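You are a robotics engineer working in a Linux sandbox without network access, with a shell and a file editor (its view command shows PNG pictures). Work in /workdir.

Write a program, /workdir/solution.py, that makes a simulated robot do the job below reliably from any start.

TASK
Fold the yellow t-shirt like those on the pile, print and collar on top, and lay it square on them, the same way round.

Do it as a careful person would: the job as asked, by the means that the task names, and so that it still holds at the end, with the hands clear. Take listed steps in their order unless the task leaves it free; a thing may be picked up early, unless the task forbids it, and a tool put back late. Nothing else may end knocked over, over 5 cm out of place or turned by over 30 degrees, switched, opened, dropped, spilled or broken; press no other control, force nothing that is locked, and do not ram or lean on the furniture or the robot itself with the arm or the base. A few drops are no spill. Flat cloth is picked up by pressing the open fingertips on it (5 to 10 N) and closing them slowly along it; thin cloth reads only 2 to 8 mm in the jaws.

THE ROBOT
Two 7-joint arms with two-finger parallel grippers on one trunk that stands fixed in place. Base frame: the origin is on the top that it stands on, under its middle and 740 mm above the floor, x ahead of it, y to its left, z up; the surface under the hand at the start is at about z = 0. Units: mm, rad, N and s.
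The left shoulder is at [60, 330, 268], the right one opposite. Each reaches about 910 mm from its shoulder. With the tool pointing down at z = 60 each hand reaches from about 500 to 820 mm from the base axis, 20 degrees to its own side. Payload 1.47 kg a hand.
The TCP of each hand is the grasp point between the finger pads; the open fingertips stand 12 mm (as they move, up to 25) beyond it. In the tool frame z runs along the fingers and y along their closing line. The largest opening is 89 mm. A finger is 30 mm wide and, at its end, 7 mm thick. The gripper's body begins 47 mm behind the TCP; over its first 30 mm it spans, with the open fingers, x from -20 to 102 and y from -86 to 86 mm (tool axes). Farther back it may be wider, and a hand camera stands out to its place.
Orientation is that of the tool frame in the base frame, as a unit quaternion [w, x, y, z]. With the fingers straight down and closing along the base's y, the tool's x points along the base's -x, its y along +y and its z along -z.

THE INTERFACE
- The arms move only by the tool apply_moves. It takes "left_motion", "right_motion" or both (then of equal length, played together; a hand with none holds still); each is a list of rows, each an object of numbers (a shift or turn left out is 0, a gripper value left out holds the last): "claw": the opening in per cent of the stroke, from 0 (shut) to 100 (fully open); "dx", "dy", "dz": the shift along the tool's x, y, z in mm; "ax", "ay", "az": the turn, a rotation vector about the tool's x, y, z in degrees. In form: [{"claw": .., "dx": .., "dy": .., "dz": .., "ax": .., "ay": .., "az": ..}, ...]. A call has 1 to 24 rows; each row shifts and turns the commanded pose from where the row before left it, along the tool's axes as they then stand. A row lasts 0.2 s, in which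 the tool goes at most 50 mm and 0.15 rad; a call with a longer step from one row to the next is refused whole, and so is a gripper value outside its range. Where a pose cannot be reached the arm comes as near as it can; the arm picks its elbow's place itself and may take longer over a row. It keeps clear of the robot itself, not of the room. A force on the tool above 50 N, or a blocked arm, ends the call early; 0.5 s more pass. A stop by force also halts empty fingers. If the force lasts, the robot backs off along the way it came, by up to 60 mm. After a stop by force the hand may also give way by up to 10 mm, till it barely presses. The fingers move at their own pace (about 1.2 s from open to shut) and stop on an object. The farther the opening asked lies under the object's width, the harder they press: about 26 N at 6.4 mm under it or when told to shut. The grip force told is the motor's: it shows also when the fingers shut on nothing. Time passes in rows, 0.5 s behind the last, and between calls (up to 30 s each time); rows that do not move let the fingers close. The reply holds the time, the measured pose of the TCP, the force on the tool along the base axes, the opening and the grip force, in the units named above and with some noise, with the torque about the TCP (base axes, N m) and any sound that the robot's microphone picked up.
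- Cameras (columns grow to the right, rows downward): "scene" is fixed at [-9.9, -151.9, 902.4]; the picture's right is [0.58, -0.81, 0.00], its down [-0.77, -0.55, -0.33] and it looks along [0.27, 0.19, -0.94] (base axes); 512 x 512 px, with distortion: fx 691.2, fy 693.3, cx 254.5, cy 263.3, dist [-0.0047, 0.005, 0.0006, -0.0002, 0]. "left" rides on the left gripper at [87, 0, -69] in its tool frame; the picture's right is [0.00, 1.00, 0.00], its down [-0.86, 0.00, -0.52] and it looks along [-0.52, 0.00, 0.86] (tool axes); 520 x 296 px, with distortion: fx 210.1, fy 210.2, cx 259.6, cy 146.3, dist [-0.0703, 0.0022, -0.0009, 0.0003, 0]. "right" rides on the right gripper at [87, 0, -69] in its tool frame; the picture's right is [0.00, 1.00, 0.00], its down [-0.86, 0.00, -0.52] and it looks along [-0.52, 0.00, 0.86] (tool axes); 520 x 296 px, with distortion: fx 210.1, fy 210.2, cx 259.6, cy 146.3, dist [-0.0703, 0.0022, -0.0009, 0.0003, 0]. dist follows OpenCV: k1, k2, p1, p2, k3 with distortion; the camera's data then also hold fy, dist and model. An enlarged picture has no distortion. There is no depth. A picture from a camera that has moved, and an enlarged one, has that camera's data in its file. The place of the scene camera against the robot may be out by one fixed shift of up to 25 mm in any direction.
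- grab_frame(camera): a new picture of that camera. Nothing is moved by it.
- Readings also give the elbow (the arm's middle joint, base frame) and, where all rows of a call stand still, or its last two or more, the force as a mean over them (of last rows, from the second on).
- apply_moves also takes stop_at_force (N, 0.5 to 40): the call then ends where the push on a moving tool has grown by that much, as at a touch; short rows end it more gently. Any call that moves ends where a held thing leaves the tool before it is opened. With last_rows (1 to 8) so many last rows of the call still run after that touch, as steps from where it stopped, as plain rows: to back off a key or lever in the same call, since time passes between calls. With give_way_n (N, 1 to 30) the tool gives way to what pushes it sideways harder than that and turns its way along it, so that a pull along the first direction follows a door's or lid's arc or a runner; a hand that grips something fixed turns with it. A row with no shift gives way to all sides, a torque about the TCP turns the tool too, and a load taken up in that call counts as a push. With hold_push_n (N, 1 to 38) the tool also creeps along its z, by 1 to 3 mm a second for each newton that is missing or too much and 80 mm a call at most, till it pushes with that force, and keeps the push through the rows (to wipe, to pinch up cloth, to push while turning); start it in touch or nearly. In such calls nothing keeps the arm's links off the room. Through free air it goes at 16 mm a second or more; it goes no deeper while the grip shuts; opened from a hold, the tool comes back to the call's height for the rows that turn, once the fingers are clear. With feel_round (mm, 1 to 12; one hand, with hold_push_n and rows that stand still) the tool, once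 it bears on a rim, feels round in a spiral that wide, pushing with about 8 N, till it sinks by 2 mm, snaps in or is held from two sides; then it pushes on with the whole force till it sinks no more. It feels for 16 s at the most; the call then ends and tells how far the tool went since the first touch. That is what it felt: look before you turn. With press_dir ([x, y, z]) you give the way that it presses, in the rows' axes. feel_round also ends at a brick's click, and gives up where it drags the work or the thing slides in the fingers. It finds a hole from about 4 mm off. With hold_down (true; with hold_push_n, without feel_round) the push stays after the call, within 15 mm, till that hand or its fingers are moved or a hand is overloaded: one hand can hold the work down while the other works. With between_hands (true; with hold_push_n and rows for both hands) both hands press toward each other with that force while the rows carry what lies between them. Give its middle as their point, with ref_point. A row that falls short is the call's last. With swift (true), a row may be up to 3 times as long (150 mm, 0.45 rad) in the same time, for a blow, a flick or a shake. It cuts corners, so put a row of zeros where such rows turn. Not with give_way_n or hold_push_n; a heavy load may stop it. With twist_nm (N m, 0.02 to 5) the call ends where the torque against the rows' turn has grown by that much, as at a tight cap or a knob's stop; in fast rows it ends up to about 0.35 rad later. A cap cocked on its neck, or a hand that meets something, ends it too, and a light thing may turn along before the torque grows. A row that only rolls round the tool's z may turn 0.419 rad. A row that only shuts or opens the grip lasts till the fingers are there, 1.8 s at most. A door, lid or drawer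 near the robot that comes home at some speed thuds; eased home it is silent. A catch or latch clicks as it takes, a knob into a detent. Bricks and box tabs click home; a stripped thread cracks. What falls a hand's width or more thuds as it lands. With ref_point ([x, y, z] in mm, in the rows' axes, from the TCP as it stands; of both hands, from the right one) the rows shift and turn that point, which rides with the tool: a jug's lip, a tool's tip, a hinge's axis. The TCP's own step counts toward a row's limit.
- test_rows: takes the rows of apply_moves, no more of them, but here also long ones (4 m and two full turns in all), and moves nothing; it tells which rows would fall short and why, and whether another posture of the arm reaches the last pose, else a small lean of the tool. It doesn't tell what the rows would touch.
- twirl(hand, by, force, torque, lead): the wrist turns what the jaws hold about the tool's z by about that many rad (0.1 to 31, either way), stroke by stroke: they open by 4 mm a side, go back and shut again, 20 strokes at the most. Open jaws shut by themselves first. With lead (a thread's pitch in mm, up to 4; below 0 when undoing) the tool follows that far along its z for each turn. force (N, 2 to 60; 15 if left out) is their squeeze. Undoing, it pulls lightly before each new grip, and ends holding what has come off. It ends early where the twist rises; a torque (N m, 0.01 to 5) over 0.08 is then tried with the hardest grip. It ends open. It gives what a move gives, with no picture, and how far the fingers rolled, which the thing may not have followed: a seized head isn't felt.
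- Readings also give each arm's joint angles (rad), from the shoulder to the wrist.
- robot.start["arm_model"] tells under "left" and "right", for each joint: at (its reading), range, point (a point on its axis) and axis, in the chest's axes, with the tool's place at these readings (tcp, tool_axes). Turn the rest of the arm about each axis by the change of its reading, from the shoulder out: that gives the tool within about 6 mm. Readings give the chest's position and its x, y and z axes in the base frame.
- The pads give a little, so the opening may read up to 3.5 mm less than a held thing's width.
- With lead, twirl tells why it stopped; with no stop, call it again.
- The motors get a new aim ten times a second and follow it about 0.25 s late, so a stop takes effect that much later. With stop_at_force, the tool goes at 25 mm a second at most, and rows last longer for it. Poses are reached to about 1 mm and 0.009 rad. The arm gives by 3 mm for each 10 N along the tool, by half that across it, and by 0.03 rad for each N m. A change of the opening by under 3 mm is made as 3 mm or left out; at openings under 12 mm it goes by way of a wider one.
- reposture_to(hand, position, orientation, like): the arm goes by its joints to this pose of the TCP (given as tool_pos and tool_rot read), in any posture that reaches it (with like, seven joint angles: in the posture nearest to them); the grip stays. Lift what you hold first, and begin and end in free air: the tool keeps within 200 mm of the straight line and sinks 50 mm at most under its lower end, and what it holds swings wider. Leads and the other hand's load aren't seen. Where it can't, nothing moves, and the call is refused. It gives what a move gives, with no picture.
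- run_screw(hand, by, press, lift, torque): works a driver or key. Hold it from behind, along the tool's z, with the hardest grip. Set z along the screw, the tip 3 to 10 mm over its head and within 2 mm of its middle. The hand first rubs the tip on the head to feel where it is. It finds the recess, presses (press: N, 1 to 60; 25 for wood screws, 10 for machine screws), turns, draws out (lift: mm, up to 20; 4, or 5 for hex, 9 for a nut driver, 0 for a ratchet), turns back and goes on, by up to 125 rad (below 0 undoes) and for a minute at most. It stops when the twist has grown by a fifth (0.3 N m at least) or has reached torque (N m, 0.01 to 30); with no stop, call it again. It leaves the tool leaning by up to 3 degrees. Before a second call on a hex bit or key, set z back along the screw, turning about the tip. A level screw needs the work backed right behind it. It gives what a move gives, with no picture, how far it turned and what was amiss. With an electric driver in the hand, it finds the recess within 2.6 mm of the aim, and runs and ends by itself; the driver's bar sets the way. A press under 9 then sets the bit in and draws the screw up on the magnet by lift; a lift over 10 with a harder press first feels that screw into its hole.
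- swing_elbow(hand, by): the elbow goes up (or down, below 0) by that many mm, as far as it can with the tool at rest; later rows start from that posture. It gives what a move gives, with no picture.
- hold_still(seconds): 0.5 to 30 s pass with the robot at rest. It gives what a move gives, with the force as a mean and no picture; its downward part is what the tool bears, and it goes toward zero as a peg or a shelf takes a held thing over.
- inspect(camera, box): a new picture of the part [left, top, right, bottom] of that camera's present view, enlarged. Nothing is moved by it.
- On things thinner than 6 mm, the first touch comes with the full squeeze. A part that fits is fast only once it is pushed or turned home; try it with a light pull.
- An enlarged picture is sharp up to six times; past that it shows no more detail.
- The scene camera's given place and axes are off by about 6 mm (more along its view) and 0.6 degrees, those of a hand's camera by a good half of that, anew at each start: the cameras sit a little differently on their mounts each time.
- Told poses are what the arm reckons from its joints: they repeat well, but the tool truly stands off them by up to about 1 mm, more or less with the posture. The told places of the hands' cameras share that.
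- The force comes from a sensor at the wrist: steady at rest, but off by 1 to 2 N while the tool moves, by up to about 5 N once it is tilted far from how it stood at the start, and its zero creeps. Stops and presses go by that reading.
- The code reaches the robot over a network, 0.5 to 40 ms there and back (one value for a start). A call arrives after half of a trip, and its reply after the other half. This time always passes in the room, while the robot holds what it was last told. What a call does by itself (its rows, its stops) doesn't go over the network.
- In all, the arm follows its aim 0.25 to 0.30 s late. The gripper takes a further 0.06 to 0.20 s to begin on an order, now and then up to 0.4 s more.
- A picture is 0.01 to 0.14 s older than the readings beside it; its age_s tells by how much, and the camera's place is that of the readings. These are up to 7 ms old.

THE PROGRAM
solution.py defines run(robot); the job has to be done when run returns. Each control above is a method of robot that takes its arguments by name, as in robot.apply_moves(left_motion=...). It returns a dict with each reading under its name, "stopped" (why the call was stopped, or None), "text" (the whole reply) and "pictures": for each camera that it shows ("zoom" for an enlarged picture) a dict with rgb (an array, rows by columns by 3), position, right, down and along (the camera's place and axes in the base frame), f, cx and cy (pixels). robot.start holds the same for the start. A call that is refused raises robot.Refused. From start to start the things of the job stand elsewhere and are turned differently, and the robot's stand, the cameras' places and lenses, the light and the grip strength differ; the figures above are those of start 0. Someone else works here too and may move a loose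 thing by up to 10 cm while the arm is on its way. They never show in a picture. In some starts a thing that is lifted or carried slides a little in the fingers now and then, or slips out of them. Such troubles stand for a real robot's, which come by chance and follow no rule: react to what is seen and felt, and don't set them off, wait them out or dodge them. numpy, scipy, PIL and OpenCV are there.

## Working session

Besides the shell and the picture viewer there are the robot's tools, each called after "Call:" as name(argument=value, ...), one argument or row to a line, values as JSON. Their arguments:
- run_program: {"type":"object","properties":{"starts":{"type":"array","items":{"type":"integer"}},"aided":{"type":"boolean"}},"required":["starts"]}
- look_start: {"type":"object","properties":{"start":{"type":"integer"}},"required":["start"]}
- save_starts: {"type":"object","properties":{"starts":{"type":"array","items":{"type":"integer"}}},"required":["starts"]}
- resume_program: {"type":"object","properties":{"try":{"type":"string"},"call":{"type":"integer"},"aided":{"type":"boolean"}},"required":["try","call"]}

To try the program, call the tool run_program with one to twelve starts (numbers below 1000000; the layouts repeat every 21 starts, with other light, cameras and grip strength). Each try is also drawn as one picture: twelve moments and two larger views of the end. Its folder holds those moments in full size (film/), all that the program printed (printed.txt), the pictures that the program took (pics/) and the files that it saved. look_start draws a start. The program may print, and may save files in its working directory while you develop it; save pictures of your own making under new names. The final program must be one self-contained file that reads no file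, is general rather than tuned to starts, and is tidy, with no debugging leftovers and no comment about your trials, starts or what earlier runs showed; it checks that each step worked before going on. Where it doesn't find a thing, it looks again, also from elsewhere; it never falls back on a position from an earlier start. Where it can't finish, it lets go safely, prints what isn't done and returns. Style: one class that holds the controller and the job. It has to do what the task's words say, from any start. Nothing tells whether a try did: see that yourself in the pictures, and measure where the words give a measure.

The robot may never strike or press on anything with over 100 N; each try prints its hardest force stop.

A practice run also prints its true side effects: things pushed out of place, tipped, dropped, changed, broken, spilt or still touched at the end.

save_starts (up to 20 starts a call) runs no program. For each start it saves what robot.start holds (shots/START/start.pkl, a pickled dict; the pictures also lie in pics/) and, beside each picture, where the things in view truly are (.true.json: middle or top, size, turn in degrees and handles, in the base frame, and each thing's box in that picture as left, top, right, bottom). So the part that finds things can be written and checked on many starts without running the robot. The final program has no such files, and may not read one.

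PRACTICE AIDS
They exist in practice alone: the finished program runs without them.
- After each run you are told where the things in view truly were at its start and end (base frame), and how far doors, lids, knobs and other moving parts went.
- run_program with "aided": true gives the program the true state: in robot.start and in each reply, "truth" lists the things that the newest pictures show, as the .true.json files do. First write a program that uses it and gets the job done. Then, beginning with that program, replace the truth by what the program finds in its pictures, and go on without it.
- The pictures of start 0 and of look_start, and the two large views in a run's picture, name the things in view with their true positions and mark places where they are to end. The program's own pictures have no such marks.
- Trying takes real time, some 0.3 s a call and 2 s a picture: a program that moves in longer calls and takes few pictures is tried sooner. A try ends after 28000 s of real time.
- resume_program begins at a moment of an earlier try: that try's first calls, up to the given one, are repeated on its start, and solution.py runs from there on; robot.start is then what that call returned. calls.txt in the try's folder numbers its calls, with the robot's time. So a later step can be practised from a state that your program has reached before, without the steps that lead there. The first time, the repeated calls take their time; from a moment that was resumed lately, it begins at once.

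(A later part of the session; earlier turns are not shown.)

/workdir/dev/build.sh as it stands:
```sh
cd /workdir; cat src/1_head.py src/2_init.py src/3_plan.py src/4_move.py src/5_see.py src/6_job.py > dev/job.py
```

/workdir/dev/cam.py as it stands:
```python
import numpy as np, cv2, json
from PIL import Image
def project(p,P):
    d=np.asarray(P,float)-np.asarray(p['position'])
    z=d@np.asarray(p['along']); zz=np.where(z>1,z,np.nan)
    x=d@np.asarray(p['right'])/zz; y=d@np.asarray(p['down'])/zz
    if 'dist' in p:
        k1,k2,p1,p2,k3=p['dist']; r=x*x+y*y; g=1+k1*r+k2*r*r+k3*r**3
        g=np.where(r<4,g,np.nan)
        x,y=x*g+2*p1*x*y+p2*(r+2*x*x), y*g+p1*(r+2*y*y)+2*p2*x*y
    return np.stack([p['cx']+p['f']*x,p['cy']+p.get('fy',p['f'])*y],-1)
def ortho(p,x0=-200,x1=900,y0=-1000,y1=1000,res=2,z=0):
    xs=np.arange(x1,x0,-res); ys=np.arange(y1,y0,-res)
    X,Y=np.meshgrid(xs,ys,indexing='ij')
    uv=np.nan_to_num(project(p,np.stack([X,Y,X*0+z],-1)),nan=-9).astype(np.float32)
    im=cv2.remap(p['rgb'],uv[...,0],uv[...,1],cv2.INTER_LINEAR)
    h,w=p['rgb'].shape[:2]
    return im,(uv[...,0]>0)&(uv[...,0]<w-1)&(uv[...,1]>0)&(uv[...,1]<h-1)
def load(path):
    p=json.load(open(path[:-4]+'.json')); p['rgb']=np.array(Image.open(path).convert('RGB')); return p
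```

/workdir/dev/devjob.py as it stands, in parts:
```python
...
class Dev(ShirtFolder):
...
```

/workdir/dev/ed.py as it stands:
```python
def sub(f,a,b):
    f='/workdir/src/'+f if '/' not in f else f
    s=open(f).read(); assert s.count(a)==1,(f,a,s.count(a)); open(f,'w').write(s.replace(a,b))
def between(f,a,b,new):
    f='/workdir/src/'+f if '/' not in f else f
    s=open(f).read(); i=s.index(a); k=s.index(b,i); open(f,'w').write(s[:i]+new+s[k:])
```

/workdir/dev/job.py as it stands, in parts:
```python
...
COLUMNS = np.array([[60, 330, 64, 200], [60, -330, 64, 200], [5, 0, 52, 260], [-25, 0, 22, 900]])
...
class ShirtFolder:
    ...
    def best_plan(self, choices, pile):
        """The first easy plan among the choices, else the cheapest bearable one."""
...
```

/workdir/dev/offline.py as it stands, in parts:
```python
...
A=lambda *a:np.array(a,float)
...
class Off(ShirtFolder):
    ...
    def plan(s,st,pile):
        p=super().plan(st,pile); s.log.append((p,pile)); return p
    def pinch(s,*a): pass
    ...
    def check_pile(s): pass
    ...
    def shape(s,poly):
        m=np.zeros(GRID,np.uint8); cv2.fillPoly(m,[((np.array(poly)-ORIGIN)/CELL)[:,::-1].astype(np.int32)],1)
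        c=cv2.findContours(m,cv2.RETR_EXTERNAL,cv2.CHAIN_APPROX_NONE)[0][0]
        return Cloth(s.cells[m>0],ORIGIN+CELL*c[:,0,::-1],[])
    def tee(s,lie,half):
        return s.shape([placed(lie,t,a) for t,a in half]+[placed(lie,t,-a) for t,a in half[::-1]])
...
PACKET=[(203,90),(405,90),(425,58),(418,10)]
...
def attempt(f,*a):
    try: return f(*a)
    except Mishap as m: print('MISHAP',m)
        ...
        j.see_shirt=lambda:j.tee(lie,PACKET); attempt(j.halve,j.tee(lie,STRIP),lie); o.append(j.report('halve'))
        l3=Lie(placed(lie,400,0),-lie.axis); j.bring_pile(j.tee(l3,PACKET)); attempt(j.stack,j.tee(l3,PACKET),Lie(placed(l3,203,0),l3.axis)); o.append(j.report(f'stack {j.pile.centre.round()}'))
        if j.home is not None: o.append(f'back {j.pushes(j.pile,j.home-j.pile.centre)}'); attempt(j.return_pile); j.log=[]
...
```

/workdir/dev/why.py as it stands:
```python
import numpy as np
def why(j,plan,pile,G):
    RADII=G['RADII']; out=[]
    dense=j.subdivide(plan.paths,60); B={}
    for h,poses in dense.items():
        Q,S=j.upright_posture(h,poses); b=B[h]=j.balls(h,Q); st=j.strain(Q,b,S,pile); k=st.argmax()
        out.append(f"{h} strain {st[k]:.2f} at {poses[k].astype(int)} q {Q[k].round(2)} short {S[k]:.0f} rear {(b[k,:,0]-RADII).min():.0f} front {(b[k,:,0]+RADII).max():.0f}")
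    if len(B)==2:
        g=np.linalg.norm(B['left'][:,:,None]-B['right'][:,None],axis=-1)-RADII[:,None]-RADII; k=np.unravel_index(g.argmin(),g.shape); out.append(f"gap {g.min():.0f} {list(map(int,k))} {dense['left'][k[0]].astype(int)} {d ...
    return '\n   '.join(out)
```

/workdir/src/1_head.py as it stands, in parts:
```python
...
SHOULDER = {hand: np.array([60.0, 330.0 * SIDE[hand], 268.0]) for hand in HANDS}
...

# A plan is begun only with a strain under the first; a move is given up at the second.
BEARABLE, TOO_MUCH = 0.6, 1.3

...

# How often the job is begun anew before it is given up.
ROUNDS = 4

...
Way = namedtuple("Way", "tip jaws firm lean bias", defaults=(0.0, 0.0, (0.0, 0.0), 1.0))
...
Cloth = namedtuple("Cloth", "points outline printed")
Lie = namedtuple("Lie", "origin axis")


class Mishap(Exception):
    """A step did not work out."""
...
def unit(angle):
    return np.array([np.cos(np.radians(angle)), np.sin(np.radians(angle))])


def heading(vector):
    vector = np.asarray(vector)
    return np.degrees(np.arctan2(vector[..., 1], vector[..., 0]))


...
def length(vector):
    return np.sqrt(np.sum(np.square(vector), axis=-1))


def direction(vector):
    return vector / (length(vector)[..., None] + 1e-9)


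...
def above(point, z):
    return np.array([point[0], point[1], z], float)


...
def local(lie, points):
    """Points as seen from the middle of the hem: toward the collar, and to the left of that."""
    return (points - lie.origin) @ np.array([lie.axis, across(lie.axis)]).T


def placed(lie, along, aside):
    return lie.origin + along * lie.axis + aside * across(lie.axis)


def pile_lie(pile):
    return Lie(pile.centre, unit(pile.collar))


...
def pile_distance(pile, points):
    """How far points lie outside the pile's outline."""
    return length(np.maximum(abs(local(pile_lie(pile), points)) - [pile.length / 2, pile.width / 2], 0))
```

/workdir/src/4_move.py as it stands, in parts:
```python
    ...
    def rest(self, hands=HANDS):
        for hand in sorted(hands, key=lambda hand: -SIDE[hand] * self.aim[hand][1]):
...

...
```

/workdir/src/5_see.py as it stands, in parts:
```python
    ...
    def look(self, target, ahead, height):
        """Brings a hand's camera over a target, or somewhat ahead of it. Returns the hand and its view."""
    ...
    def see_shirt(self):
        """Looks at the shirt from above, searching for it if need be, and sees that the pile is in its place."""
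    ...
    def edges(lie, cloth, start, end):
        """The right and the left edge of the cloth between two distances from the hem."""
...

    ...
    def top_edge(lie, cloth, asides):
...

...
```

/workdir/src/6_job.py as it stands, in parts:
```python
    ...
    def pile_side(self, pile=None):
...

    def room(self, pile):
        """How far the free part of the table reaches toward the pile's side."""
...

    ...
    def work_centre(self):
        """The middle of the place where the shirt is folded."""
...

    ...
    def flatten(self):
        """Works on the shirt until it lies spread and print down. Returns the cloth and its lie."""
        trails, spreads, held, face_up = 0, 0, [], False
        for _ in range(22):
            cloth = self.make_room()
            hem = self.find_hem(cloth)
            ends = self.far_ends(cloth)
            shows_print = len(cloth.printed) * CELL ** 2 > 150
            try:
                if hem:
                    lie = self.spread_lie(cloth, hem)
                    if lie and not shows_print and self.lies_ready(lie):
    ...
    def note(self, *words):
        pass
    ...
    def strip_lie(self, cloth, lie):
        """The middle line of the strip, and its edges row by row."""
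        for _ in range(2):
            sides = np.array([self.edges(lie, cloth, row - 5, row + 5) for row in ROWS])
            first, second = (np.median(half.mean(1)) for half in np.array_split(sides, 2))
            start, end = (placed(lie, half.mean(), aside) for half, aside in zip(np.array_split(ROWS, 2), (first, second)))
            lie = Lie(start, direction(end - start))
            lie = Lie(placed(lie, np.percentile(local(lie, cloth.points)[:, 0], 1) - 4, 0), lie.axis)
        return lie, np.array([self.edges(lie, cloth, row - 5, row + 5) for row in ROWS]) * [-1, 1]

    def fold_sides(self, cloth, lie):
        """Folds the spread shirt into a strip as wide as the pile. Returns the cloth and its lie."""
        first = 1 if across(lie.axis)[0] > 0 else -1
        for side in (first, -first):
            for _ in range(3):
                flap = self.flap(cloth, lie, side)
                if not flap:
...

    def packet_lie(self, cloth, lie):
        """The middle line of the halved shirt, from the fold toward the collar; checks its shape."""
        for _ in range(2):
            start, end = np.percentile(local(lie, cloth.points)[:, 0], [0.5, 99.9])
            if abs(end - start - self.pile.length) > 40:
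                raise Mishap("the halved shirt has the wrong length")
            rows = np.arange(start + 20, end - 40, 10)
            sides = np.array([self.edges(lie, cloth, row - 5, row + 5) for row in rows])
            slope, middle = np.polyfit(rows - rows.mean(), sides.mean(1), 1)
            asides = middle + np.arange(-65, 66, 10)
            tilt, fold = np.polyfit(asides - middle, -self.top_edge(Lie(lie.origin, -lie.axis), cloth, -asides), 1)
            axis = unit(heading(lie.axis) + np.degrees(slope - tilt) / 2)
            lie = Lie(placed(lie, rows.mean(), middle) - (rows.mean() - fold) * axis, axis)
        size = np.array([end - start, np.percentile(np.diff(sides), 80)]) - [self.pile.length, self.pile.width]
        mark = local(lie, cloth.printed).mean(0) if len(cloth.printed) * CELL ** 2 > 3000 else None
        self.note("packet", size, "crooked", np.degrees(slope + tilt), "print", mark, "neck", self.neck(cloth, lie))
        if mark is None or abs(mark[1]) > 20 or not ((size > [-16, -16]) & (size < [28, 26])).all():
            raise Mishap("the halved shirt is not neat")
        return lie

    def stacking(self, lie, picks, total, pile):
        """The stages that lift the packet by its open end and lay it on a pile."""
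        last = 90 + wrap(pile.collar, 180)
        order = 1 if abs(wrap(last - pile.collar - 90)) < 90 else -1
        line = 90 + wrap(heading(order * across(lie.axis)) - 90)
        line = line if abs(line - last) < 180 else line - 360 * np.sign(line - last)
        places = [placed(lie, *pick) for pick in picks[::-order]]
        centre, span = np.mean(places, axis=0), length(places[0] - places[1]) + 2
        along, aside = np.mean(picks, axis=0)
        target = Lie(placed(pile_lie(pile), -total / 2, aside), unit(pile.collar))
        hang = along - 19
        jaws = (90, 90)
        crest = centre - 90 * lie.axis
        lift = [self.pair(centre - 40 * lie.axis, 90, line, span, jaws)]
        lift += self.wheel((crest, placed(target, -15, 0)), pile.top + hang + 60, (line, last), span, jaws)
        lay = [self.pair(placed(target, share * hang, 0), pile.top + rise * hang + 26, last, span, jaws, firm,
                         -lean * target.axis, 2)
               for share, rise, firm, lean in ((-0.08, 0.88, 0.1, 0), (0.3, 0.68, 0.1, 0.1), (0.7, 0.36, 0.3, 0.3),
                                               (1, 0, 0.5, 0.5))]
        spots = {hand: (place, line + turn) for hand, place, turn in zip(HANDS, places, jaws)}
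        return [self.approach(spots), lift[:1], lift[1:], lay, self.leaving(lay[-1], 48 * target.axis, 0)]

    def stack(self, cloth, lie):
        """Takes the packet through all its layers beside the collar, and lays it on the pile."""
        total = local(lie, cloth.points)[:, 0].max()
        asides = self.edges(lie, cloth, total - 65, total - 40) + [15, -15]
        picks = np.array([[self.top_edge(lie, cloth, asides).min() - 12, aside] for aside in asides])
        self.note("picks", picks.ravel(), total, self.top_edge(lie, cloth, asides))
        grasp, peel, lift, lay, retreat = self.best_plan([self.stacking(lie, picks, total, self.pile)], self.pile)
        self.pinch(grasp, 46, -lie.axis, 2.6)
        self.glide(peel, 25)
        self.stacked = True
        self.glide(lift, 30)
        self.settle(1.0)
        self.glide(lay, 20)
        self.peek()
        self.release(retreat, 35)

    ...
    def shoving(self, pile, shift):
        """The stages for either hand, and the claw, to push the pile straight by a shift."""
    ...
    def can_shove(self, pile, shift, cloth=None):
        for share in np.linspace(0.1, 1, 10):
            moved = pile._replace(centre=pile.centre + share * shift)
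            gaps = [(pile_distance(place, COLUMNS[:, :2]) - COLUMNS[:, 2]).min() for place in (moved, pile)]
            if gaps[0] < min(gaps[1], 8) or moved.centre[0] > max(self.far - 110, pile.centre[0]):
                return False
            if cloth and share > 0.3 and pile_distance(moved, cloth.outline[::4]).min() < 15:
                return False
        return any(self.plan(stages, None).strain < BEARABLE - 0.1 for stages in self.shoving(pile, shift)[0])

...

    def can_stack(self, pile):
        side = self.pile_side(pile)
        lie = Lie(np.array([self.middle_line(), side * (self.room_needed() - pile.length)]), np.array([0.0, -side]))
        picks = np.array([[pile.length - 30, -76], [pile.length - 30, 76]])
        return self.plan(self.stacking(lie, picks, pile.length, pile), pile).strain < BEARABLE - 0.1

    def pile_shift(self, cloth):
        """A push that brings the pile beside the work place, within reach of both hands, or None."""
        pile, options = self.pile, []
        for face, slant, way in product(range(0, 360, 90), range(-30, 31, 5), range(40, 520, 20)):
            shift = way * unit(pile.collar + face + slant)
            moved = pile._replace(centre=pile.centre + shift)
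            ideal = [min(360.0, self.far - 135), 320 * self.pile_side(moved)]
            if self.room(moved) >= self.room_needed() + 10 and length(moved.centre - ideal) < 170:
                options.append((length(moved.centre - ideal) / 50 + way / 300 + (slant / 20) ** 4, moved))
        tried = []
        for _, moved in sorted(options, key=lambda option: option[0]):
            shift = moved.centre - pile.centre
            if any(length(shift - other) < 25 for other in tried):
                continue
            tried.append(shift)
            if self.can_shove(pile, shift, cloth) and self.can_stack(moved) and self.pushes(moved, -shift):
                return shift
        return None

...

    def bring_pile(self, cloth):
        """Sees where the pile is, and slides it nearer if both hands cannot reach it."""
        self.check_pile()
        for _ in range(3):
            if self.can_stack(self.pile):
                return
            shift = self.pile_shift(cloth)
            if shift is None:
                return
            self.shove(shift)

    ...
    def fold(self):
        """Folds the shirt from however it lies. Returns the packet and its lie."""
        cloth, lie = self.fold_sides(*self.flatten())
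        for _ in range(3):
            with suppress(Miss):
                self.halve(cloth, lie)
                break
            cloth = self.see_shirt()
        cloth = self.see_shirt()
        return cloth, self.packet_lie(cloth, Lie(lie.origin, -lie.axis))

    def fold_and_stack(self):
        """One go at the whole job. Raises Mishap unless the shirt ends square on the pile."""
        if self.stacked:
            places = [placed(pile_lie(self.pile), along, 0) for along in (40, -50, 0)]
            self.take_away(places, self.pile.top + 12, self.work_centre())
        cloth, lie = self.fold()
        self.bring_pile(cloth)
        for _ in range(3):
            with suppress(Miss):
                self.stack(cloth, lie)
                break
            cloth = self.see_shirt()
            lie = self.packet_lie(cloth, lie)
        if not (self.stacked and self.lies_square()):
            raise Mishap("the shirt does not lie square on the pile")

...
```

```bash
cd /workdir; cat > tmp/t.py <<'E'
import sys; sys.path.insert(0,'dev')
from offline import *
from why import why
j=Off(1); p=j.pile
for sl in (20,25,30,35):
  for way in (230,260):
    sh=way*unit(p.collar-90+sl); m=p._replace(centre=p.centre+sh)
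    gaps=min((pile_distance(p._replace(centre=p.centre+s*sh), COLUMNS[:, :2]) - COLUMNS[:, 2]).min() for s in np.linspace(0,1,11))
    print(sl,way,m.centre,'gap',gaps,'room',j.room(m),'go',[round(j.plan(st,None).strain,2) for st in j.shoving(p,sh)[0]],'back',[round(j.plan(st,None).strain,2) for st in j.shoving(m,-sh)[0]],j.can_stack(m),j.log[-1][0].strain)
for sl in (0,-15,-30):
    sh=400*unit(p.collar+90+sl)
    for st in j.shoving(p,sh)[0]:
            pl=j.plan(st,None); pl=pl._replace(paths={h:np.vstack([q[h] for q in pl.paths]) for h in pl.paths[0]})
            print(sl,why(j,pl,None,vars(job)), [w[list(w)[0]].tip[:2].round() for w in st[1]])
E
python3 tmp/t.py; python3 - <<'E'
import cv2
im=cv2.imread('/workdir/shots/1/pics/000_scene.png'); cv2.imwrite('/workdir/tmp/a.png',cv2.resize(im,None,fx=2,fy=2))
E
```

```text
20 230 [ 228.04 -308.74] gap -25.489205373171842 room 145.64873868849858 go [np.float64(0.0), np.float64(0.32)] back [np.float64(17.62), np.float64(0.37)] False 4.829063139686685
20 260 [ 231.18 -338.58] gap -25.363151773344022 room 175.4843955495468 go [np.float64(0.0), np.float64(0.03)] back [np.float64(18.17), np.float64(0.73)] False 13.716519947765939
25 230 [ 247.89 -305.77] gap -9.437507330558574 room 142.68295494675843 go [np.float64(0.0), np.float64(0.35)] back [np.float64(15.4), np.float64(0.55)] False 2.6295163116505917
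25 260 [ 253.61 -335.22] gap -9.49723507397107 room 172.13177045018833 go [np.float64(0.0), np.float64(0.03)] back [np.float64(10.0), np.float64(0.26)] False 2.077268122798579
30 230 [ 267.4  -301.09] gap 6.562152138745105 room 137.99889281960904 go [np.float64(0.0), np.float64(0.29)] back [np.float64(9.31), np.float64(0.98)] False 0.5025536306175238
30 260 [ 275.67 -329.93] gap 6.361514680091545 room 166.83674369775864 go [np.float64(0.0), np.float64(0.71)] back [np.float64(11.23), np.float64(1.21)] False 1.117262931745034
35 230 [ 286.42 -294.72] gap 21.555288972582048 room 131.6322008481521 go [np.float64(0.0), np.float64(0.26)] back [np.float64(4.46), np.float64(0.75)] True 0.20818353311063365
35 260 [ 297.18 -322.73] gap 22.129609771701254 room 159.63961364306815 go [np.float64(0.0), np.float64(0.65)] back [np.float64(8.41), np.float64(0.71)] True 0.3253167261024409
0 left strain 0.00 at [276 212  -1  76 -24   0] q [-0.76 -0.07 -0.    2.84  0.6   0.68 -2.61] short 0 rear -18 front 333 [array([ 180., -176.]), array([277., 212.])]
0 right strain 0.72 at [ 173 -203   -1   76   12    0] q [ 0.92 -0.41  0.    3.11 -0.14  0.63 -0.28] short 0 rear -43 front 242 [array([ 180., -176.]), array([277., 212.])]
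-15 left strain 0.00 at [350 179  -1  75 -24   0] q [-0.69  0.13 -0.    2.58  0.6   0.71 -2.53] short 0 rear -18 front 407 [array([ 157., -170.]), array([351., 180.])]
-15 right strain 0.91 at [ 149 -197   -1   76   12    0] q [ 1.04 -0.45  0.    3.14 -0.1   0.65 -0.2 ] short 0 rear -42 front 219 [array([ 157., -170.]), array([351., 180.])]
-30 left strain 0.00 at [198 -93   4  76 -24   0] q [-1.35  0.53 -0.    1.92  0.21  1.09 -2.81] short 0 rear -18 front 255 [array([ 129., -165.]), array([407., 123.])]
-30 right strain 2.12 at [ 120 -200   62   76    6    0] q [ 1.16 -1.12  0.    3.21 -0.02  1.16 -0.15] short 0 rear -97 front 187 [array([ 129., -165.]), array([407., 123.])]
```

```bash
cd /workdir; cat > tmp/t.py <<'E'
import sys; sys.path.insert(0,'dev')
from offline import *
from why import why
j=Off(1); p=j.pile
for sl,way in ((-10,420),(-15,440),(-20,460)):
    sh=way*unit(p.collar+90+sl); m=p._replace(centre=p.centre+sh)
    print(m.centre,j.can_shove(p,sh),j.can_stack(m),j.log[-1][0].strain)
    for st in j.shoving(m,-sh)[0]:
            pl=j.plan(st,None); pl=pl._replace(paths={h:np.vstack([q[h] for q in pl.paths]) for h in pl.paths[0]})
            print(sl,why(j,pl,None,vars(job)), [w[list(w)[0]].tip[:2].round() for w in st[1]])
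E
python3 tmp/t.py
```

```text
[374.83 303.69] True False 0.5706376822497865
-10 left strain 1.86 at [271  76  -1  76  16   0] q [-0.86 -0.02 -0.    2.82 -0.92  0.29 -1.3 ] short 8 rear -18 front 343 [array([414., 396.]), array([243.,  12.])]
-10 right strain 0.20 at [328 204  -1  76  24   0] q [ 1.14  1.17  0.    0.79 -0.08  1.6  -0.17] short 0 rear -18 front 406 [array([414., 396.]), array([243.,  12.])]
[417.32 304.83] False False 0.5706376822497846
-15 left strain 1.22 at [ 286   74   -1 -104  -16    0] q [-0.82  0.02 -0.    2.77 -0.88  0.3   1.84] short 7 rear -18 front 358 [array([465., 395.]), array([251.,  10.])]
[461.23 301.36] True False 0.5706376822497865
-20 left strain 0.79 at [302  71  -1  76  16   0] q [-0.78  0.05 -0.    2.73 -0.85  0.32 -1.31] short 5 rear -18 front 373 [array([517., 389.]), array([260.,   8.])]
```

```bash
cd /workdir; cat > tmp/t.py <<'E'
import sys; sys.path.insert(0,'dev')
from offline import *
from why import why
for k,c in ((1,(375,304)),(0,None),(12,None),(2,None)):
    j=Off(k); p=j.pile
    m=p._replace(centre=A(*c)) if c else p
    j.can_stack(m); pl=j.log[-1][0]
    pl=pl._replace(paths={h:np.vstack([q[h] for q in pl.paths]) for h in pl.paths[0]})
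    print(k,why(j,pl,m,vars(job)))
    if k==1: print(np.hstack([pl.paths['left'],pl.paths['right']]).astype(int))
E
python3 tmp/t.py
```

```text
1 left strain 0.00 at [495 353  79  76 -12  24] q [-0.09  0.38 -0.    1.92  0.27  1.25 -1.6 ] short 0 rear -18 front 641
   right strain 0.57 at [ 283 -251   22   -3   -3   -3] q [ 0.38 -0.44  0.    3.08 -0.15  0.48  0.58] short 1 rear -74 front 389
   gap 15 [3, 10, 15] [ 436 -261    0    0    0    0] [ 284 -261    0    0    0    0]
[[ 484 -261  110    0    0  -12  235 -261  110    0   12  -12]
 [ 436 -261    0    0    0    0  284 -261    0    0    0    0]
 [ 437 -221   90    0    0    0  283 -221   90  -14  -12  -12]
 [ 437 -196  183    0    0    0  283 -196  183    0  -12  -12]
 [ 437 -171  277    0    0    0  283 -171  277    0  -12  -12]
 [ 413  -49  277   15    0    0  265  -90  277   15  -12    0]
 [ 385   69  277   30    0    0  252   -8  277   15  -12    0]
 [ 352  186  277   45    0    0  244   76  277    0    0    0]
 [ 315  299  277   60    0   12  240  165  277  -74    0    0]
 [ 275  408  277   75   12   12  238  258  277  -89    0    0]
 [ 277  407  223   76   12   12  240  258  223  -89    0    0]
 [ 338  392  190   75    0   12  300  243  190  -89    0  -12]
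 [ 401  376  138   75    0   12  364  227  138 -104    0  -12]
 [ 449  364   79   76    0   24  412  215   79 -104    0  -24]
 [ 495  353   79   76  -12   24  458  203   79 -104   12  -24]
 [ 495  353  179   76  -12   12  458  203  179 -104   12  -12]]
0 left strain 0.01 at [ 377 -359   79  -96  -24  -12] q [-1.02  1.06 -0.    0.87 -0.49  1.05  0.92] short 0 rear -18 front 496
   right strain 0.34 at [ 181 -410  277  -93   16   -8] q [-0.8  -0.9  -0.    2.5   0.11  1.83  0.82] short 0 rear -140 front 266
   gap 20 [46, 13, 0] [ 153 -335  236  -92  -21  -33] [ 137 -489  236  -96    0    0]
12 left strain 0.00 at [283 171 277   0   0   0] q [-0.62 -0.71 -0.    2.44 -0.    1.42 -0.62] short 0 rear -126 front 394
   right strain 0.56 at [ 254 -352  277  -59   18   -6] q [-0.3  -0.7  -0.    2.4   0.13  1.74  0.72] short 0 rear -144 front 372
   gap 25 [44, 15, 10] [ 254 -343  159  -67   -7  -12] [ 284 -495  159  -79    0  -12]
2 left strain 0.15 at [314 408 277 -49   4   0] q [ 0.24 -0.71  0.    2.43  0.06  1.46  1.09] short 0 rear -150 front 400
   right strain 0.25 at [116 455 104 -85  42 -36] q [1.28 1.07 0.   0.96 1.07 1.01 1.96] short 1 rear -18 front 338
   gap 14 [69, 0, 13] [114 609 179  91   0 -12] [116 455 179 -74  60 -36]
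```

```bash
cd /workdir; cat > tmp/e.py <<'E'
import sys; sys.path.insert(0,'dev')
from ed import *
sub('1_head.py','Lie = namedtuple("Lie", "origin axis")','Lie = namedtuple("Lie", "origin axis")\nPacket = namedtuple("Packet", "lie picks length")')
between('6_job.py','    def can_stack(self','    def pile_shift(self','''    def can_stack(self, pile, packet=None):
        """Whether both hands can lay a packet on a pile with ease; with none given, the laying alone counts."""
        picks = np.array([[pile.length - 15, -76], [pile.length - 15, 76]])
        stages = self.stacking(packet or Packet(pile_lie(pile), picks, pile.length + 10), pile)
        return self.plan(stages if packet else [stages[2][-1:], *stages[3:]], pile).strain < BEARABLE - 0.15

''')
sub('6_job.py','''    def bring_pile(self, cloth):
        """Sees where the pile is, and slides it nearer if both hands cannot reach it."""
        self.check_pile()
        for _ in range(3):
            if self.can_stack(self.pile):
                return
            shift = self.pile_shift(cloth)
''','''    def bring_pile(self, cloth, packet):
        """Sees where the pile is, and slides it nearer if both hands cannot reach it."""
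        self.check_pile()
        for _ in range(3):
            if self.can_stack(self.pile) and self.plan(self.stacking(packet, self.pile), self.pile).strain < BEARABLE:
                return
            shift = self.pile_shift(cloth)
''')
sub('6_job.py','''    def can_stack(self, pile, packet=None):
        """Whether both hands can lay a packet on a pile with ease; with none given, the laying alone counts."""
        picks = np.array([[pile.length - 15, -76], [pile.length - 15, 76]])
        stages = self.stacking(packet or Packet(pile_lie(pile), picks, pile.length + 10), pile)
        return self.plan(stages if packet else [stages[2][-1:], *stages[3:]], pile).strain < BEARABLE - 0.15
''','''    def can_stack(self, pile):
        """Whether both hands reach over a pile with ease."""
        picks = np.array([[pile.length - 15, -76], [pile.length - 15, 76]])
        _, _, lift, lay, retreat = self.stacking(Packet(pile_lie(pile), picks, pile.length + 10), pile)
        return self.plan([lift[-1:], lay, retreat], pile).strain < BEARABLE - 0.2
''')
sub('6_job.py','''    def stacking(self, lie, picks, total, pile):
        """The stages that lift the packet by its open end and lay it on a pile."""
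''','''    def stacking(self, packet, pile):
        """The stages that lift the packet by its open end and lay it on a pile."""
        lie, picks, total = packet
''')
sub('6_job.py','''    def stack(self, cloth, lie):
        """Takes the packet through all its layers beside the collar, and lays it on the pile."""
        total = local(lie, cloth.points)[:, 0].max()
        asides = self.edges(lie, cloth, total - 65, total - 40) + [15, -15]
        picks = np.array([[self.top_edge(lie, cloth, asides).min() - 12, aside] for aside in asides])
        self.note("picks", picks.ravel(), total, self.top_edge(lie, cloth, asides))
        grasp, peel, lift, lay, retreat = self.best_plan([self.stacking(lie, picks, total, self.pile)], self.pile)
        self.pinch(grasp, 46, -lie.axis, 2.6)
''','''    def stack(self, packet):
        """Takes the packet through all its layers beside the collar, and lays it on the pile."""
        grasp, peel, lift, lay, retreat = self.best_plan([self.stacking(packet, self.pile)], self.pile)
        self.pinch(grasp, 46, -packet.lie.axis, 2.6)
''')
sub('6_job.py','''    def packet_lie(self, cloth, lie):
        """The middle line of the halved shirt, from the fold toward the collar; checks its shape."""''','''    def packet_in(self, cloth, lie):
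        """The halved shirt, with its middle line from the fold toward the collar; checks its shape."""''')
sub('6_job.py','''            raise Mishap("the halved shirt is not neat")
        return lie
''','''            raise Mishap("the halved shirt is not neat")
        total = local(lie, cloth.points)[:, 0].max()
        asides = self.edges(lie, cloth, total - 65, total - 40) + [15, -15]
        picks = np.array([[self.top_edge(lie, cloth, asides).min() - 12, aside] for aside in asides])
        self.note("picks", picks.ravel(), total, self.top_edge(lie, cloth, asides))
        return Packet(lie, picks, total)
''')
sub('6_job.py','return cloth, self.packet_lie(cloth, Lie(lie.origin, -lie.axis))','return cloth, self.packet_in(cloth, Lie(lie.origin, -lie.axis))')
sub('6_job.py','Returns the packet and its lie."""','Returns the cloth and the packet."""')
sub('6_job.py','''        cloth, lie = self.fold()
        self.bring_pile(cloth)
        for _ in range(3):
            with suppress(Miss):
                self.stack(cloth, lie)
                break
            cloth = self.see_shirt()
            lie = self.packet_lie(cloth, lie)
''','''        cloth, packet = self.fold()
        self.bring_pile(cloth, packet)
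        for _ in range(3):
            with suppress(Miss):
                self.stack(packet)
                break
            packet = self.packet_in(self.see_shirt(), packet.lie)
''')
o='/workdir/dev/offline.py'
sub(o,"j.bring_pile(j.tee(l3,PACKET)); attempt(j.stack,j.tee(l3,PACKET),Lie(placed(l3,203,0),l3.axis))","pk=j.packet_in(j.tee(l3,PACKET)._replace(printed=np.tile(placed(l3,270,0),(1000,1))),l3); j.bring_pile(j.tee(l3,PACKET),pk); attempt(j.stack,pk)")
E
python3 tmp/e.py; bash dev/build.sh; (timeout 550 python3 dev/offline.py 0 1 2 3 5 6 8 12 16 17 18 > tmp/o1.txt 2>&1 &  timeout 550 python3 dev/offline.py 9 10 13 15 19 20 14 11 > tmp/o2.txt 2>&1; wait); cat tmp/o1.txt tmp/o2.txt | sed -E 's/(([0-9]+\/[0-9.]+,){2})([0-9]+\/[0-9.]+,)+/\1../g; s/trail.*spread2:[^ ]* //; s/flip.*halve//' | cut -c1-320
```

```text
== 0 work [360.  -0.] lay:9/0.07 lay:9/0.07 
 :13/0.04,11/0.14 stack [ 265. -425.]:12/0.22,22/0.10,22/0.10 14s
MISHAP the arms cannot reach
== 1 aside [ 360. -410.] bring [341. 317.]:508/37.17,115/1.28,..117/0.78 work [360.   -58.47] lay:9/0.05 lay:7/0.05 
 :37/1.65,9/0.01 stack [364. 353.]:4/0.02,49/1.86,..52/1.86 back [array([ -16.37, -468.67]), array([-143.63,   35.81])] 36s
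== 2 work [360.   0.] lay:9/0.07 lay:9/0.07 
 :17/0.11,10/0.03 stack [287. 303.]:78/4.06,0/0.01,..33/0.13 back [array([-66.15, 230.7 ])] 18s
== 3 work [360.   -36.69] lay:9/0.04 lay:7/0.03 
 :32/1.21,9/0.04 stack [318. 348.]:15/0.07,37/0.04,37/0.04 17s
== 5 bring [299. 328.]:0/0.00,17/0.05,..0/0.00 work [360.   -65.52] lay:9/0.06 lay:7/0.06 
 :83/6.28,10/0.02 stack [299. 328.]:17/0.05,55/0.35,55/0.35 back [array([ 27.36, -75.18])] 19s
== 6 work [360.   0.] lay:9/0.07 lay:9/0.07 
 :17/0.11,10/0.03 stack [391. 382.]:527/18.73,17/0.49,..23/0.04 back [array([-172.64,  166.72])] 18s
== 8 bring [ 353. -325.]:1/0.03,3/0.00,..1/0.03 work [360.    67.37] lay:9/0.06 lay:7/0.06 
 :19/0.13,15/0.15 stack [ 353. -325.]:3/0.00,21/0.03,21/0.03 back [array([-93.89, 176.59])] 18s
== 12 work [360.  -0.] lay:9/0.07 lay:9/0.07 
 :13/0.04,11/0.14 stack [ 287. -416.]:6/0.02,18/0.04,18/0.04 15s
== 16 work [360.   0.] lay:9/0.07 lay:9/0.07 
 :17/0.11,10/0.03 stack [268. 335.]:18/0.04,79/0.94,..40/0.12 back [array([  0., 120.])] 19s
== 17 work [360.   0.] lay:9/0.07 lay:9/0.07 
 :17/0.11,10/0.03 stack [277. 402.]:15/0.10,37/0.09,37/0.09 16s
== 18 work [360.   0.] lay:8/0.05 lay:9/0.05 
 :17/0.11,10/0.03 stack [328. 388.]:8/0.03,31/0.07,31/0.07 16s
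== 9 work [360.   0.] lay:9/0.07 lay:9/0.07 
 :17/0.11,10/0.03 stack [356. 318.]:8970/187.51,0/0.00,..24/0.05 back [array([ 80.3 , 299.69]), array([-146.29,   74.54])] 140s
== 10 bring [356. 316.]:0/0.00,7/0.02,..0/0.00 work [360.   -54.78] lay:8/0.05 lay:8/0.06 
 :30/0.91,9/0.03 stack [356. 316.]:7/0.02,25/0.08,25/0.08 back [array([ -78.84, -205.39])] 18s
== 13 work [330.   0.] lay:9/0.07 lay:8/0.07 
 :17/0.10,9/0.03 stack [289. 309.]:2474/163.13,0/0.00,..29/0.10 back [array([ 38.94, 317.11]), array([-115.42,   14.17])] 19s
== 15 work [277.   0.] lay:10/0.07 lay:8/0.07 
 :20/0.12,13/0.20 stack [293. 352.]:18/0.03,420/37.10,..34/0.10 back [array([ -2.79, 159.98])] 20s
== 19 bring [293. 338.]:0/0.01,13/0.04,..0/0.01 work [277.   -28.38] lay:9/0.02 lay:8/0.02 
 flip:19/0.30,27/0.77 fold:23/0.46
   right strain 0.46 at [ 125 -228    0   75   24    0] q [ 1.12 -0.34  0.    3.07 -0.1   0.83 -0.1 ] short 0 rear -24 front 205
   left strain 0.42 at [ 95  99   0 -75  12   0] q [-1.4  -0.15 -0.    2.88 -0.03  0.62 -0.06] short 0 rear -18 front 165
   gap 63 [0, 15, 15] [ 95  99 110 -90  12 -12] [ 125 -228  110   90   24   12]
   fold:6/0.02 halve:26/0.16,22/0.34 stack [293. 338.]:13/0.04,34/0.13,34/0.13 back [array([ -8.22, -58.51])] 18s
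== 20 bring [263. 328.]:0/0.00,18/0.04,..0/0.00 work [360. -49.] lay:8/0.04 lay:7/0.04 
 :30/0.91,9/0.01 stack [263. 328.]:18/0.04,43/0.21,43/0.21 back [array([   0., -240.])] 18s
== 14 work [345.   0.] lay:9/0.07 lay:8/0.07 
 :20/0.19,9/0.04 stack [296. 491.]:15/0.04,43/0.18,43/0.18 15s
== 11 work [360.   -26.59] lay:8/0.02 lay:8/0.02 
 :20/0.25,10/0.03 stack [364. 349.]:7/0.02,26/0.06,26/0.06 16s
```

```bash
cd /workdir; cat > tmp/e.py <<'E'
import sys; sys.path.insert(0,'dev')
from ed import *
between('6_job.py','''        for _ in range(2):
            start, end = np.percentile(local(lie, cloth.points)[:, 0], [0.5, 99.9])''','''        mark = local(lie, cloth.printed)''','''        for _ in range(2):
            start, end = np.percentile(local(lie, cloth.points)[:, 0], [0.5, 99.9])
            if abs(end - start - self.pile.length) > 40:
                raise Mishap("the halved shirt has the wrong length")
            lie = Lie(placed(lie, start, 0), lie.axis)
            rows = np.arange(20, end - start - 40, 10)
            sides = np.array([self.edges(lie, cloth, row - 5, row + 5) for row in rows])
            slope, middle = np.polyfit(rows - rows.mean(), sides.mean(1), 1)
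            asides = middle + np.arange(-65, 66, 10)
            tilt, fold = np.polyfit(asides - middle, -self.top_edge(Lie(lie.origin, -lie.axis), cloth, -asides), 1)
            axis = unit(heading(lie.axis) + np.degrees(slope - tilt) / 2)
            lie = Lie(placed(lie, rows.mean(), middle) - (rows.mean() - fold) * axis, axis)
        size = np.array([end - start, np.percentile(np.diff(sides), 80)]) - [self.pile.length, self.pile.width]
''')
E
python3 tmp/e.py; bash dev/build.sh; (timeout 550 python3 dev/offline.py 1 2 5 16 > tmp/o1.txt 2>&1 &  timeout 550 python3 dev/offline.py 15 20 14 0 > tmp/o2.txt 2>&1; wait); cat tmp/o1.txt tmp/o2.txt | sed -E 's/(([0-9]+\/[0-9.]+,){2})([0-9]+\/[0-9.]+,)+/\1../g; s/trail.*spread2:[^ ]* //; s/flip.*halve//' | cut -c1-320
cat > solution.py <<'E'
import sys; sys.path.insert(0,'/workdir/dev')
from devjob import *
def run(robot):
    import job; job.ROUNDS=1
    j=Dev(robot)
    try: j.run()
    except Exception: j.note(traceback.format_exc()); raise
    j.look(above(j.pile.centre,80),0,470.0); j.rest()
E
```

```text
MISHAP the arms cannot reach
== 1 aside [ 360. -410.] bring [341. 317.]:508/37.17,115/1.28,..117/0.78 work [360.   -58.47] lay:9/0.05 lay:7/0.05 
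 :37/1.65,9/0.01 stack [364. 353.]:4/0.02,45/1.86,..47/1.86 back [array([ -16.37, -468.67]), array([-143.63,   35.81])] 32s
== 2 work [360.   0.] lay:9/0.07 lay:9/0.07 
 :17/0.11,10/0.03 stack [287. 303.]:78/4.06,0/0.01,..21/0.14 back [array([-66.15, 230.7 ])] 17s
== 5 bring [299. 328.]:0/0.00,17/0.05,..0/0.00 work [360.   -65.52] lay:9/0.06 lay:7/0.06 
 :83/6.28,10/0.02 stack [299. 328.]:17/0.05,31/0.08,31/0.08 back [array([ 27.36, -75.18])] 20s
== 16 work [360.   0.] lay:9/0.07 lay:9/0.07 
 :17/0.11,10/0.03 stack [268. 455.]:18/0.04,27/0.13,27/0.13 14s
== 15 work [277.   0.] lay:10/0.07 lay:8/0.07 
 :20/0.12,13/0.20 stack [290. 512.]:18/0.03,25/0.04,25/0.04 16s
== 20 bring [263. 328.]:0/0.00,18/0.04,..0/0.00 work [360. -49.] lay:8/0.04 lay:7/0.04 
 :30/0.91,9/0.01 stack [263. 328.]:18/0.04,24/0.08,24/0.08 back [array([   0., -240.])] 17s
== 14 work [345.   0.] lay:9/0.07 lay:8/0.07 
 :20/0.19,9/0.04 stack [296. 491.]:15/0.04,22/0.08,22/0.08 15s
== 0 work [360.  -0.] lay:9/0.07 lay:9/0.07 
 :13/0.04,11/0.14 stack [ 265. -425.]:12/0.22,23/0.55,23/0.55 15s
```

```bash
cd /workdir; cat > tmp/t.py <<'E'
import sys; sys.path.insert(0,'dev')
from offline import *
from why import why
j=Off(1); m=j.pile=j.pile._replace(centre=A(341,317))
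w=j.work_centre(); lie=Lie(w-A(0,212),A(0,1)); l3=Lie(placed(lie,400,0),-lie.axis)
pk=j.packet_in(j.tee(l3,PACKET)._replace(printed=np.tile(placed(l3,270,0),(1000,1))),l3)
pl=j.plan(j.stacking(pk,m),m)
pl=pl._replace(paths={h:np.vstack([q[h] for q in pl.paths]) for h in pl.paths[0]})
print(why(j,pl,m,vars(job)))
print(np.hstack([pl.paths['left'],pl.paths['right']]).astype(int))
E
python3 tmp/t.py
```

```text
left strain 0.27 at [260 364 294  68  12  12] q [ 0.24 -0.67  0.    2.33 -0.05  1.77 -0.94] short 0 rear -138 front 384
   right strain 1.86 at [ 255 -274   66  -33   -7   -7] q [ 0.46 -0.78  0.    3.09 -0.22  0.88  1.19] short 2 rear -152 front 348
   gap 25 [53, 10, 15] [351 392 163  81   0  12] [314 245 163  71  -8  12]
[[ 484 -274  110    0    0  -12  235 -274  110  -14   12  -12]
 [ 435 -274    0    0  -12    0  285 -274    0  -60  -36    0]
 [ 436 -234   90    0    0    0  284 -234   90  -29  -24  -12]
 [ 436 -209  192  -15    0    0  284 -209  192    0  -12  -12]
 [ 436 -184  294    0    0  -12  284 -184  294    0  -12  -12]
 [ 420 -120  294    7    0    0  271 -140  294    7  -12    0]
 [ 405  -57  294   15    0    0  258  -97  294   15  -12    0]
 [ 387    4  294   22    0    0  248  -53  294   22  -12    0]
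 [ 369   67  294   30    0    0  237   -9  294   30  -12    0]
 [ 348  128  294   37    0    0  230   35  294   38  -12    0]
 [ 328  189  294   45    0    0  222   80  294   45  -12    0]
 [ 306  248  294   53    0   12  215  127  294   68  -12    0]
 [ 284  307  294   60   12   12  209  174  294   60    0    0]
 [ 237  421  294   76   12   12  200  273  294   76    0   12]
 [ 237  421  238   90   12   12  200  273  238   76    0   12]
 [ 304  404  202   91    0   12  267  256  202   61    0   12]
 [ 374  386  144   76    0   12  337  239  144   76  -12   12]
 [ 427  373   79   75    0   24  390  226   79   76  -12   24]
 [ 473  362   79   76    0   24  437  214   79   76  -12   24]
 [ 473  362  179   76    0   12  437  214  179   61  -12   12]]
```

```bash
cd /workdir; cat > tmp/e.py <<'E'
import sys; sys.path.insert(0,'dev')
from ed import *
between('3_plan.py','''        hover = {hand: Way(above(place + direction''','''        return [hover, {hand''','''        over = {hand: place + direction(place - middle) * max(125 - length(place - middle), 0)
                for hand, (place, _) in spots.items()}
        outward = [place - SHOULDER[hand][:2] for hand, place in over.items()]
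        shift = sum(direction(way) * np.clip(245 - length(way), 0, 55) for way in outward)
        hover = {hand: Way(above(over[hand] + shift, z + 110), jaws, 0.3) for hand, (_, jaws) in spots.items()}
''')
E
python3 tmp/e.py; bash dev/build.sh; (timeout 550 python3 dev/offline.py 1 8 > tmp/o1.txt 2>&1 &  timeout 550 python3 dev/offline.py 19 0 12 > tmp/o2.txt 2>&1; wait); cat tmp/o1.txt tmp/o2.txt | sed -E 's/(([0-9]+\/[0-9.]+,){2})([0-9]+\/[0-9.]+,)+/\1../g; s/trail.*spread2:[^ ]* //' | cut -c1-320
```

```text
MISHAP the arms cannot reach
== 1 aside [ 360. -410.] bring [341. 317.]:508/37.17,115/1.28,..117/0.78 work [360.   -58.47] lay:8/0.04 lay:7/0.04 
 flip:10/0.04,15/0.18 fold:8/0.14 fold:5/0.01 halve:37/1.65,9/0.01 stack [364. 353.]:4/0.02,260/23.10,..261/23.10 back [array([ -16.37, -468.67]), array([-143.63,   35.81])] 30s
== 8 bring [ 353. -325.]:1/0.03,3/0.00,..1/0.03 work [360.    67.37] lay:9/0.04 lay:7/0.04 
 flip:10/0.01,15/0.17 fold:5/0.04 fold:10/0.30 halve:19/0.13,15/0.15 stack [ 353. -325.]:3/0.00,17/0.06,17/0.06 back [array([-93.89, 176.59])] 23s
== 19 bring [293. 338.]:0/0.01,13/0.04,..0/0.01 work [277.   -28.38] lay:10/0.14 lay:9/0.14 
 flip:19/0.30,27/0.77 fold:22/0.46
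   right strain 0.46 at [ 125 -228    0   75   24    0] q [ 1.12 -0.34  0.    3.07 -0.1   0.83 -0.1 ] short 0 rear -24 front 205
   left strain 0.42 at [ 95  99   0 -75  12   0] q [-1.4  -0.15 -0.    2.88 -0.03  0.62 -0.06] short 0 rear -18 front 165
   gap 70 [4, 15, 15] [ 95  99   0 -75  12   0] [ 125 -228    0   75   24    0]
   fold:6/0.02 halve:26/0.16,23/0.34 stack [293. 338.]:13/0.04,19/0.03,19/0.03 back [array([ -8.22, -58.51])] 16s
== 0 work [360.  -0.] lay:9/0.07 lay:9/0.07 
 flip:10/0.03 fold:5/0.04 fold:3/0.01 halve:13/0.04,11/0.14 stack [ 265. -425.]:12/0.22,24/0.55,24/0.55 16s
== 12 work [360.  -0.] lay:9/0.07 lay:9/0.07 
 flip:10/0.03 fold:5/0.04 fold:3/0.01 halve:13/0.04,11/0.14 stack [ 287. -416.]:6/0.02,13/0.05,13/0.05 19s
```

```bash
cd /workdir; cat > tmp/e.py <<'E'
import sys; sys.path.insert(0,'dev')
from ed import *
between('3_plan.py','''        over = {hand: place + direction''','''        return [hover, {hand''','''        hover = {}
        for hand, (place, jaws) in spots.items():
            reach = place + direction(place - middle) * max(125 - length(place - middle), 0) - SHOULDER[hand][:2]
            over = SHOULDER[hand][:2] + direction(reach) * np.clip(length(reach), 230, 730)
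            hover[hand] = Way(above(over, z + 110), jaws, 0.3)
''')
E
python3 tmp/e.py; bash dev/build.sh; (timeout 550 python3 dev/offline.py 1 8 > tmp/o1.txt 2>&1 &  timeout 550 python3 dev/offline.py 19 5 > tmp/o2.txt 2>&1; wait); cat tmp/o1.txt tmp/o2.txt | sed -E 's/(([0-9]+\/[0-9.]+,){2})([0-9]+\/[0-9.]+,)+/\1../g; s/trail.*spread2:[^ ]* //' | cut -c1-320
```

```text
MISHAP the arms cannot reach
== 1 aside [ 360. -410.] bring [341. 317.]:508/37.17,115/1.28,..117/0.78 work [360.   -58.47] lay:8/0.04 lay:7/0.04 
 flip:10/0.04,16/0.18 fold:8/0.14 fold:5/0.01 halve:37/1.65,9/0.01 stack [364. 353.]:4/0.02,33/0.68,..34/0.68 back [array([ -16.37, -468.67]), array([-143.63,   35.81])] 33s
== 8 bring [ 353. -325.]:1/0.03,3/0.00,..1/0.03 work [360.    67.37] lay:9/0.04 lay:7/0.04 
 flip:10/0.01,16/0.17 fold:5/0.04 fold:10/0.30 halve:19/0.13,15/0.15 stack [ 353. -325.]:3/0.00,16/0.02,16/0.02 back [array([-93.89, 176.59])] 17s
== 19 bring [293. 338.]:0/0.01,13/0.04,..0/0.01 work [277.   -28.38] lay:9/0.02 lay:8/0.01 
 flip:19/0.30,28/0.78 fold:24/0.46
   right strain 0.46 at [ 125 -228    0   75   24    0] q [ 1.12 -0.34  0.    3.07 -0.1   0.83 -0.1 ] short 0 rear -24 front 205
   left strain 0.42 at [ 95  99   0 -75  12   0] q [-1.4  -0.15 -0.    2.88 -0.03  0.62 -0.06] short 0 rear -18 front 165
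   gap 30 [1, 15, 15] [ 95  99  82 -90   0 -18] [ 170 -159   82   90   18    0]
   fold:6/0.02 halve:26/0.16,22/0.34 stack [293. 338.]:13/0.04,19/0.03,19/0.03 back [array([ -8.22, -58.51])] 19s
== 5 bring [299. 328.]:0/0.00,17/0.05,..0/0.00 work [360.   -65.52] lay:9/0.06 lay:7/0.06 
 flip:10/0.01,16/0.16 fold:10/0.30 fold:5/0.04 halve:83/6.28,10/0.02 stack [299. 328.]:17/0.05,31/0.08,31/0.08 back [array([ 27.36, -75.18])] 19s
```

```bash
cd /workdir; cat > tmp/e.py <<'E'
import sys; sys.path.insert(0,'dev')
from ed import *
sub('1_head.py','''# A plan is begun only with a strain under the first; a move is given up at the second.
BEARABLE, TOO_MUCH = 0.6, 1.3''','''# Strains: what is sought in placing things, what a plan may have, and where a move is given up.
EASY, BEARABLE, TOO_MUCH = 0.45, 0.8, 1.3''')
sub('1_head.py','''# How often the job is begun anew before it is given up.
ROUNDS = 4''','''# How often the job is begun anew before it is given up, and the moves to spread the shirt each time.
ROUNDS, SPREAD_MOVES = 4, 18''')
sub('6_job.py','for _ in range(22):','for _ in range(SPREAD_MOVES):')
sub('6_job.py','strain < BEARABLE - 0.1 for','strain < EASY for')
sub('6_job.py','strain < BEARABLE - 0.2','strain < EASY')
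sub('6_job.py','320 * self.pile_side(moved)','345 * self.pile_side(moved)')
E
python3 tmp/e.py; bash dev/build.sh; (timeout 550 python3 dev/offline.py 1 8 10 6 > tmp/o1.txt 2>&1 &  timeout 550 python3 dev/offline.py 19 5 20 13 > tmp/o2.txt 2>&1; wait); cat tmp/o1.txt tmp/o2.txt | sed -E 's/(([0-9]+\/[0-9.]+,){2})([0-9]+\/[0-9.]+,)+/\1../g; s/trail.*spread2:[^ ]* //' | cut -c1-320; sed -i 's/job.ROUNDS=1/job.ROUNDS=1; job.SPREAD_MOVES=10/' solution.py; python3 -m pyflakes dev/job.py 2>&1 | head
```

```text
== 1 aside [ 360. -410.] bring [354. 355.]:508/37.17,115/1.28,..115/0.78 work [360.   -20.65] lay:8/0.01 lay:8/0.01 
 flip:10/0.01 fold:4/0.05 fold:5/0.03 halve:20/0.32,9/0.00 stack [354. 355.]:3/0.01,19/0.37,19/0.37 back [array([ -16.35, -468.2 ]), array([-133.41,   33.26])] 23s
== 8 bring [ 362. -342.]:2/0.05,4/0.00,..2/0.05 work [360.    49.72] lay:8/0.03 lay:7/0.03 
 flip:10/0.01,15/0.15 fold:5/0.02 fold:7/0.15 halve:18/0.03,18/0.37 stack [ 362. -342.]:4/0.00,12/0.05,12/0.05 back [array([-103.28,  194.25])] 18s
== 10 bring [363. 335.]:0/0.01,7/0.05,..0/0.01 work [360.   -36.11] lay:9/0.04 lay:8/0.02 
 flip:11/0.07,14/0.12 fold:6/0.09 fold:5/0.02 halve:48/2.72,10/0.04 stack [363. 335.]:7/0.05,15/0.08,15/0.08 back [array([ -86.01, -224.06])] 18s
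== 6 work [360.   0.] lay:9/0.07 lay:9/0.07 
 flip:10/0.03 fold:3/0.01 fold:5/0.04 halve:17/0.11,10/0.03 stack [389. 411.]:527/18.73,17/0.49,..20/0.04 back [array([-170.97,  138.45])] 17s
== 19 bring [299. 357.]:1/0.03,12/0.05,..1/0.03 work [277.    -9.36] lay:10/0.09 lay:8/0.09 
 flip:12/0.04,23/0.68 fold:15/0.26 fold:6/0.02 halve:20/0.05,14/0.23 stack [299. 357.]:12/0.05,19/0.03,19/0.03 back [array([-24.72, -76.08])] 17s
== 5 bring [299. 328.]:0/0.00,17/0.05,..0/0.00 work [360.   -65.52] lay:9/0.06 lay:7/0.06 
 flip:10/0.01,16/0.16 fold:10/0.30 fold:5/0.04 halve:83/6.28,10/0.02 stack [299. 328.]:17/0.05,31/0.08,31/0.08 back [array([ 27.36, -75.18])] 18s
== 20 bring [263. 328.]:0/0.00,18/0.04,..0/0.00 work [360. -49.] lay:8/0.06 lay:8/0.06 
 flip:10/0.02 fold:7/0.08 fold:5/0.02 halve:30/0.91,9/0.01 stack [263. 328.]:18/0.04,24/0.08,24/0.08 back [array([   0., -240.])] 16s
== 13 work [330.   0.] lay:9/0.07 lay:8/0.07 
 flip:10/0.00,15/0.29 fold:5/0.06 fold:6/0.02 halve:17/0.10,9/0.03 stack [280. 348.]:2474/163.13,0/0.00,..20/0.03 back [array([ 93.83, 272.5 ]), array([-161.32,   19.81])] 22s
python3.13: No module named pyflakes
```

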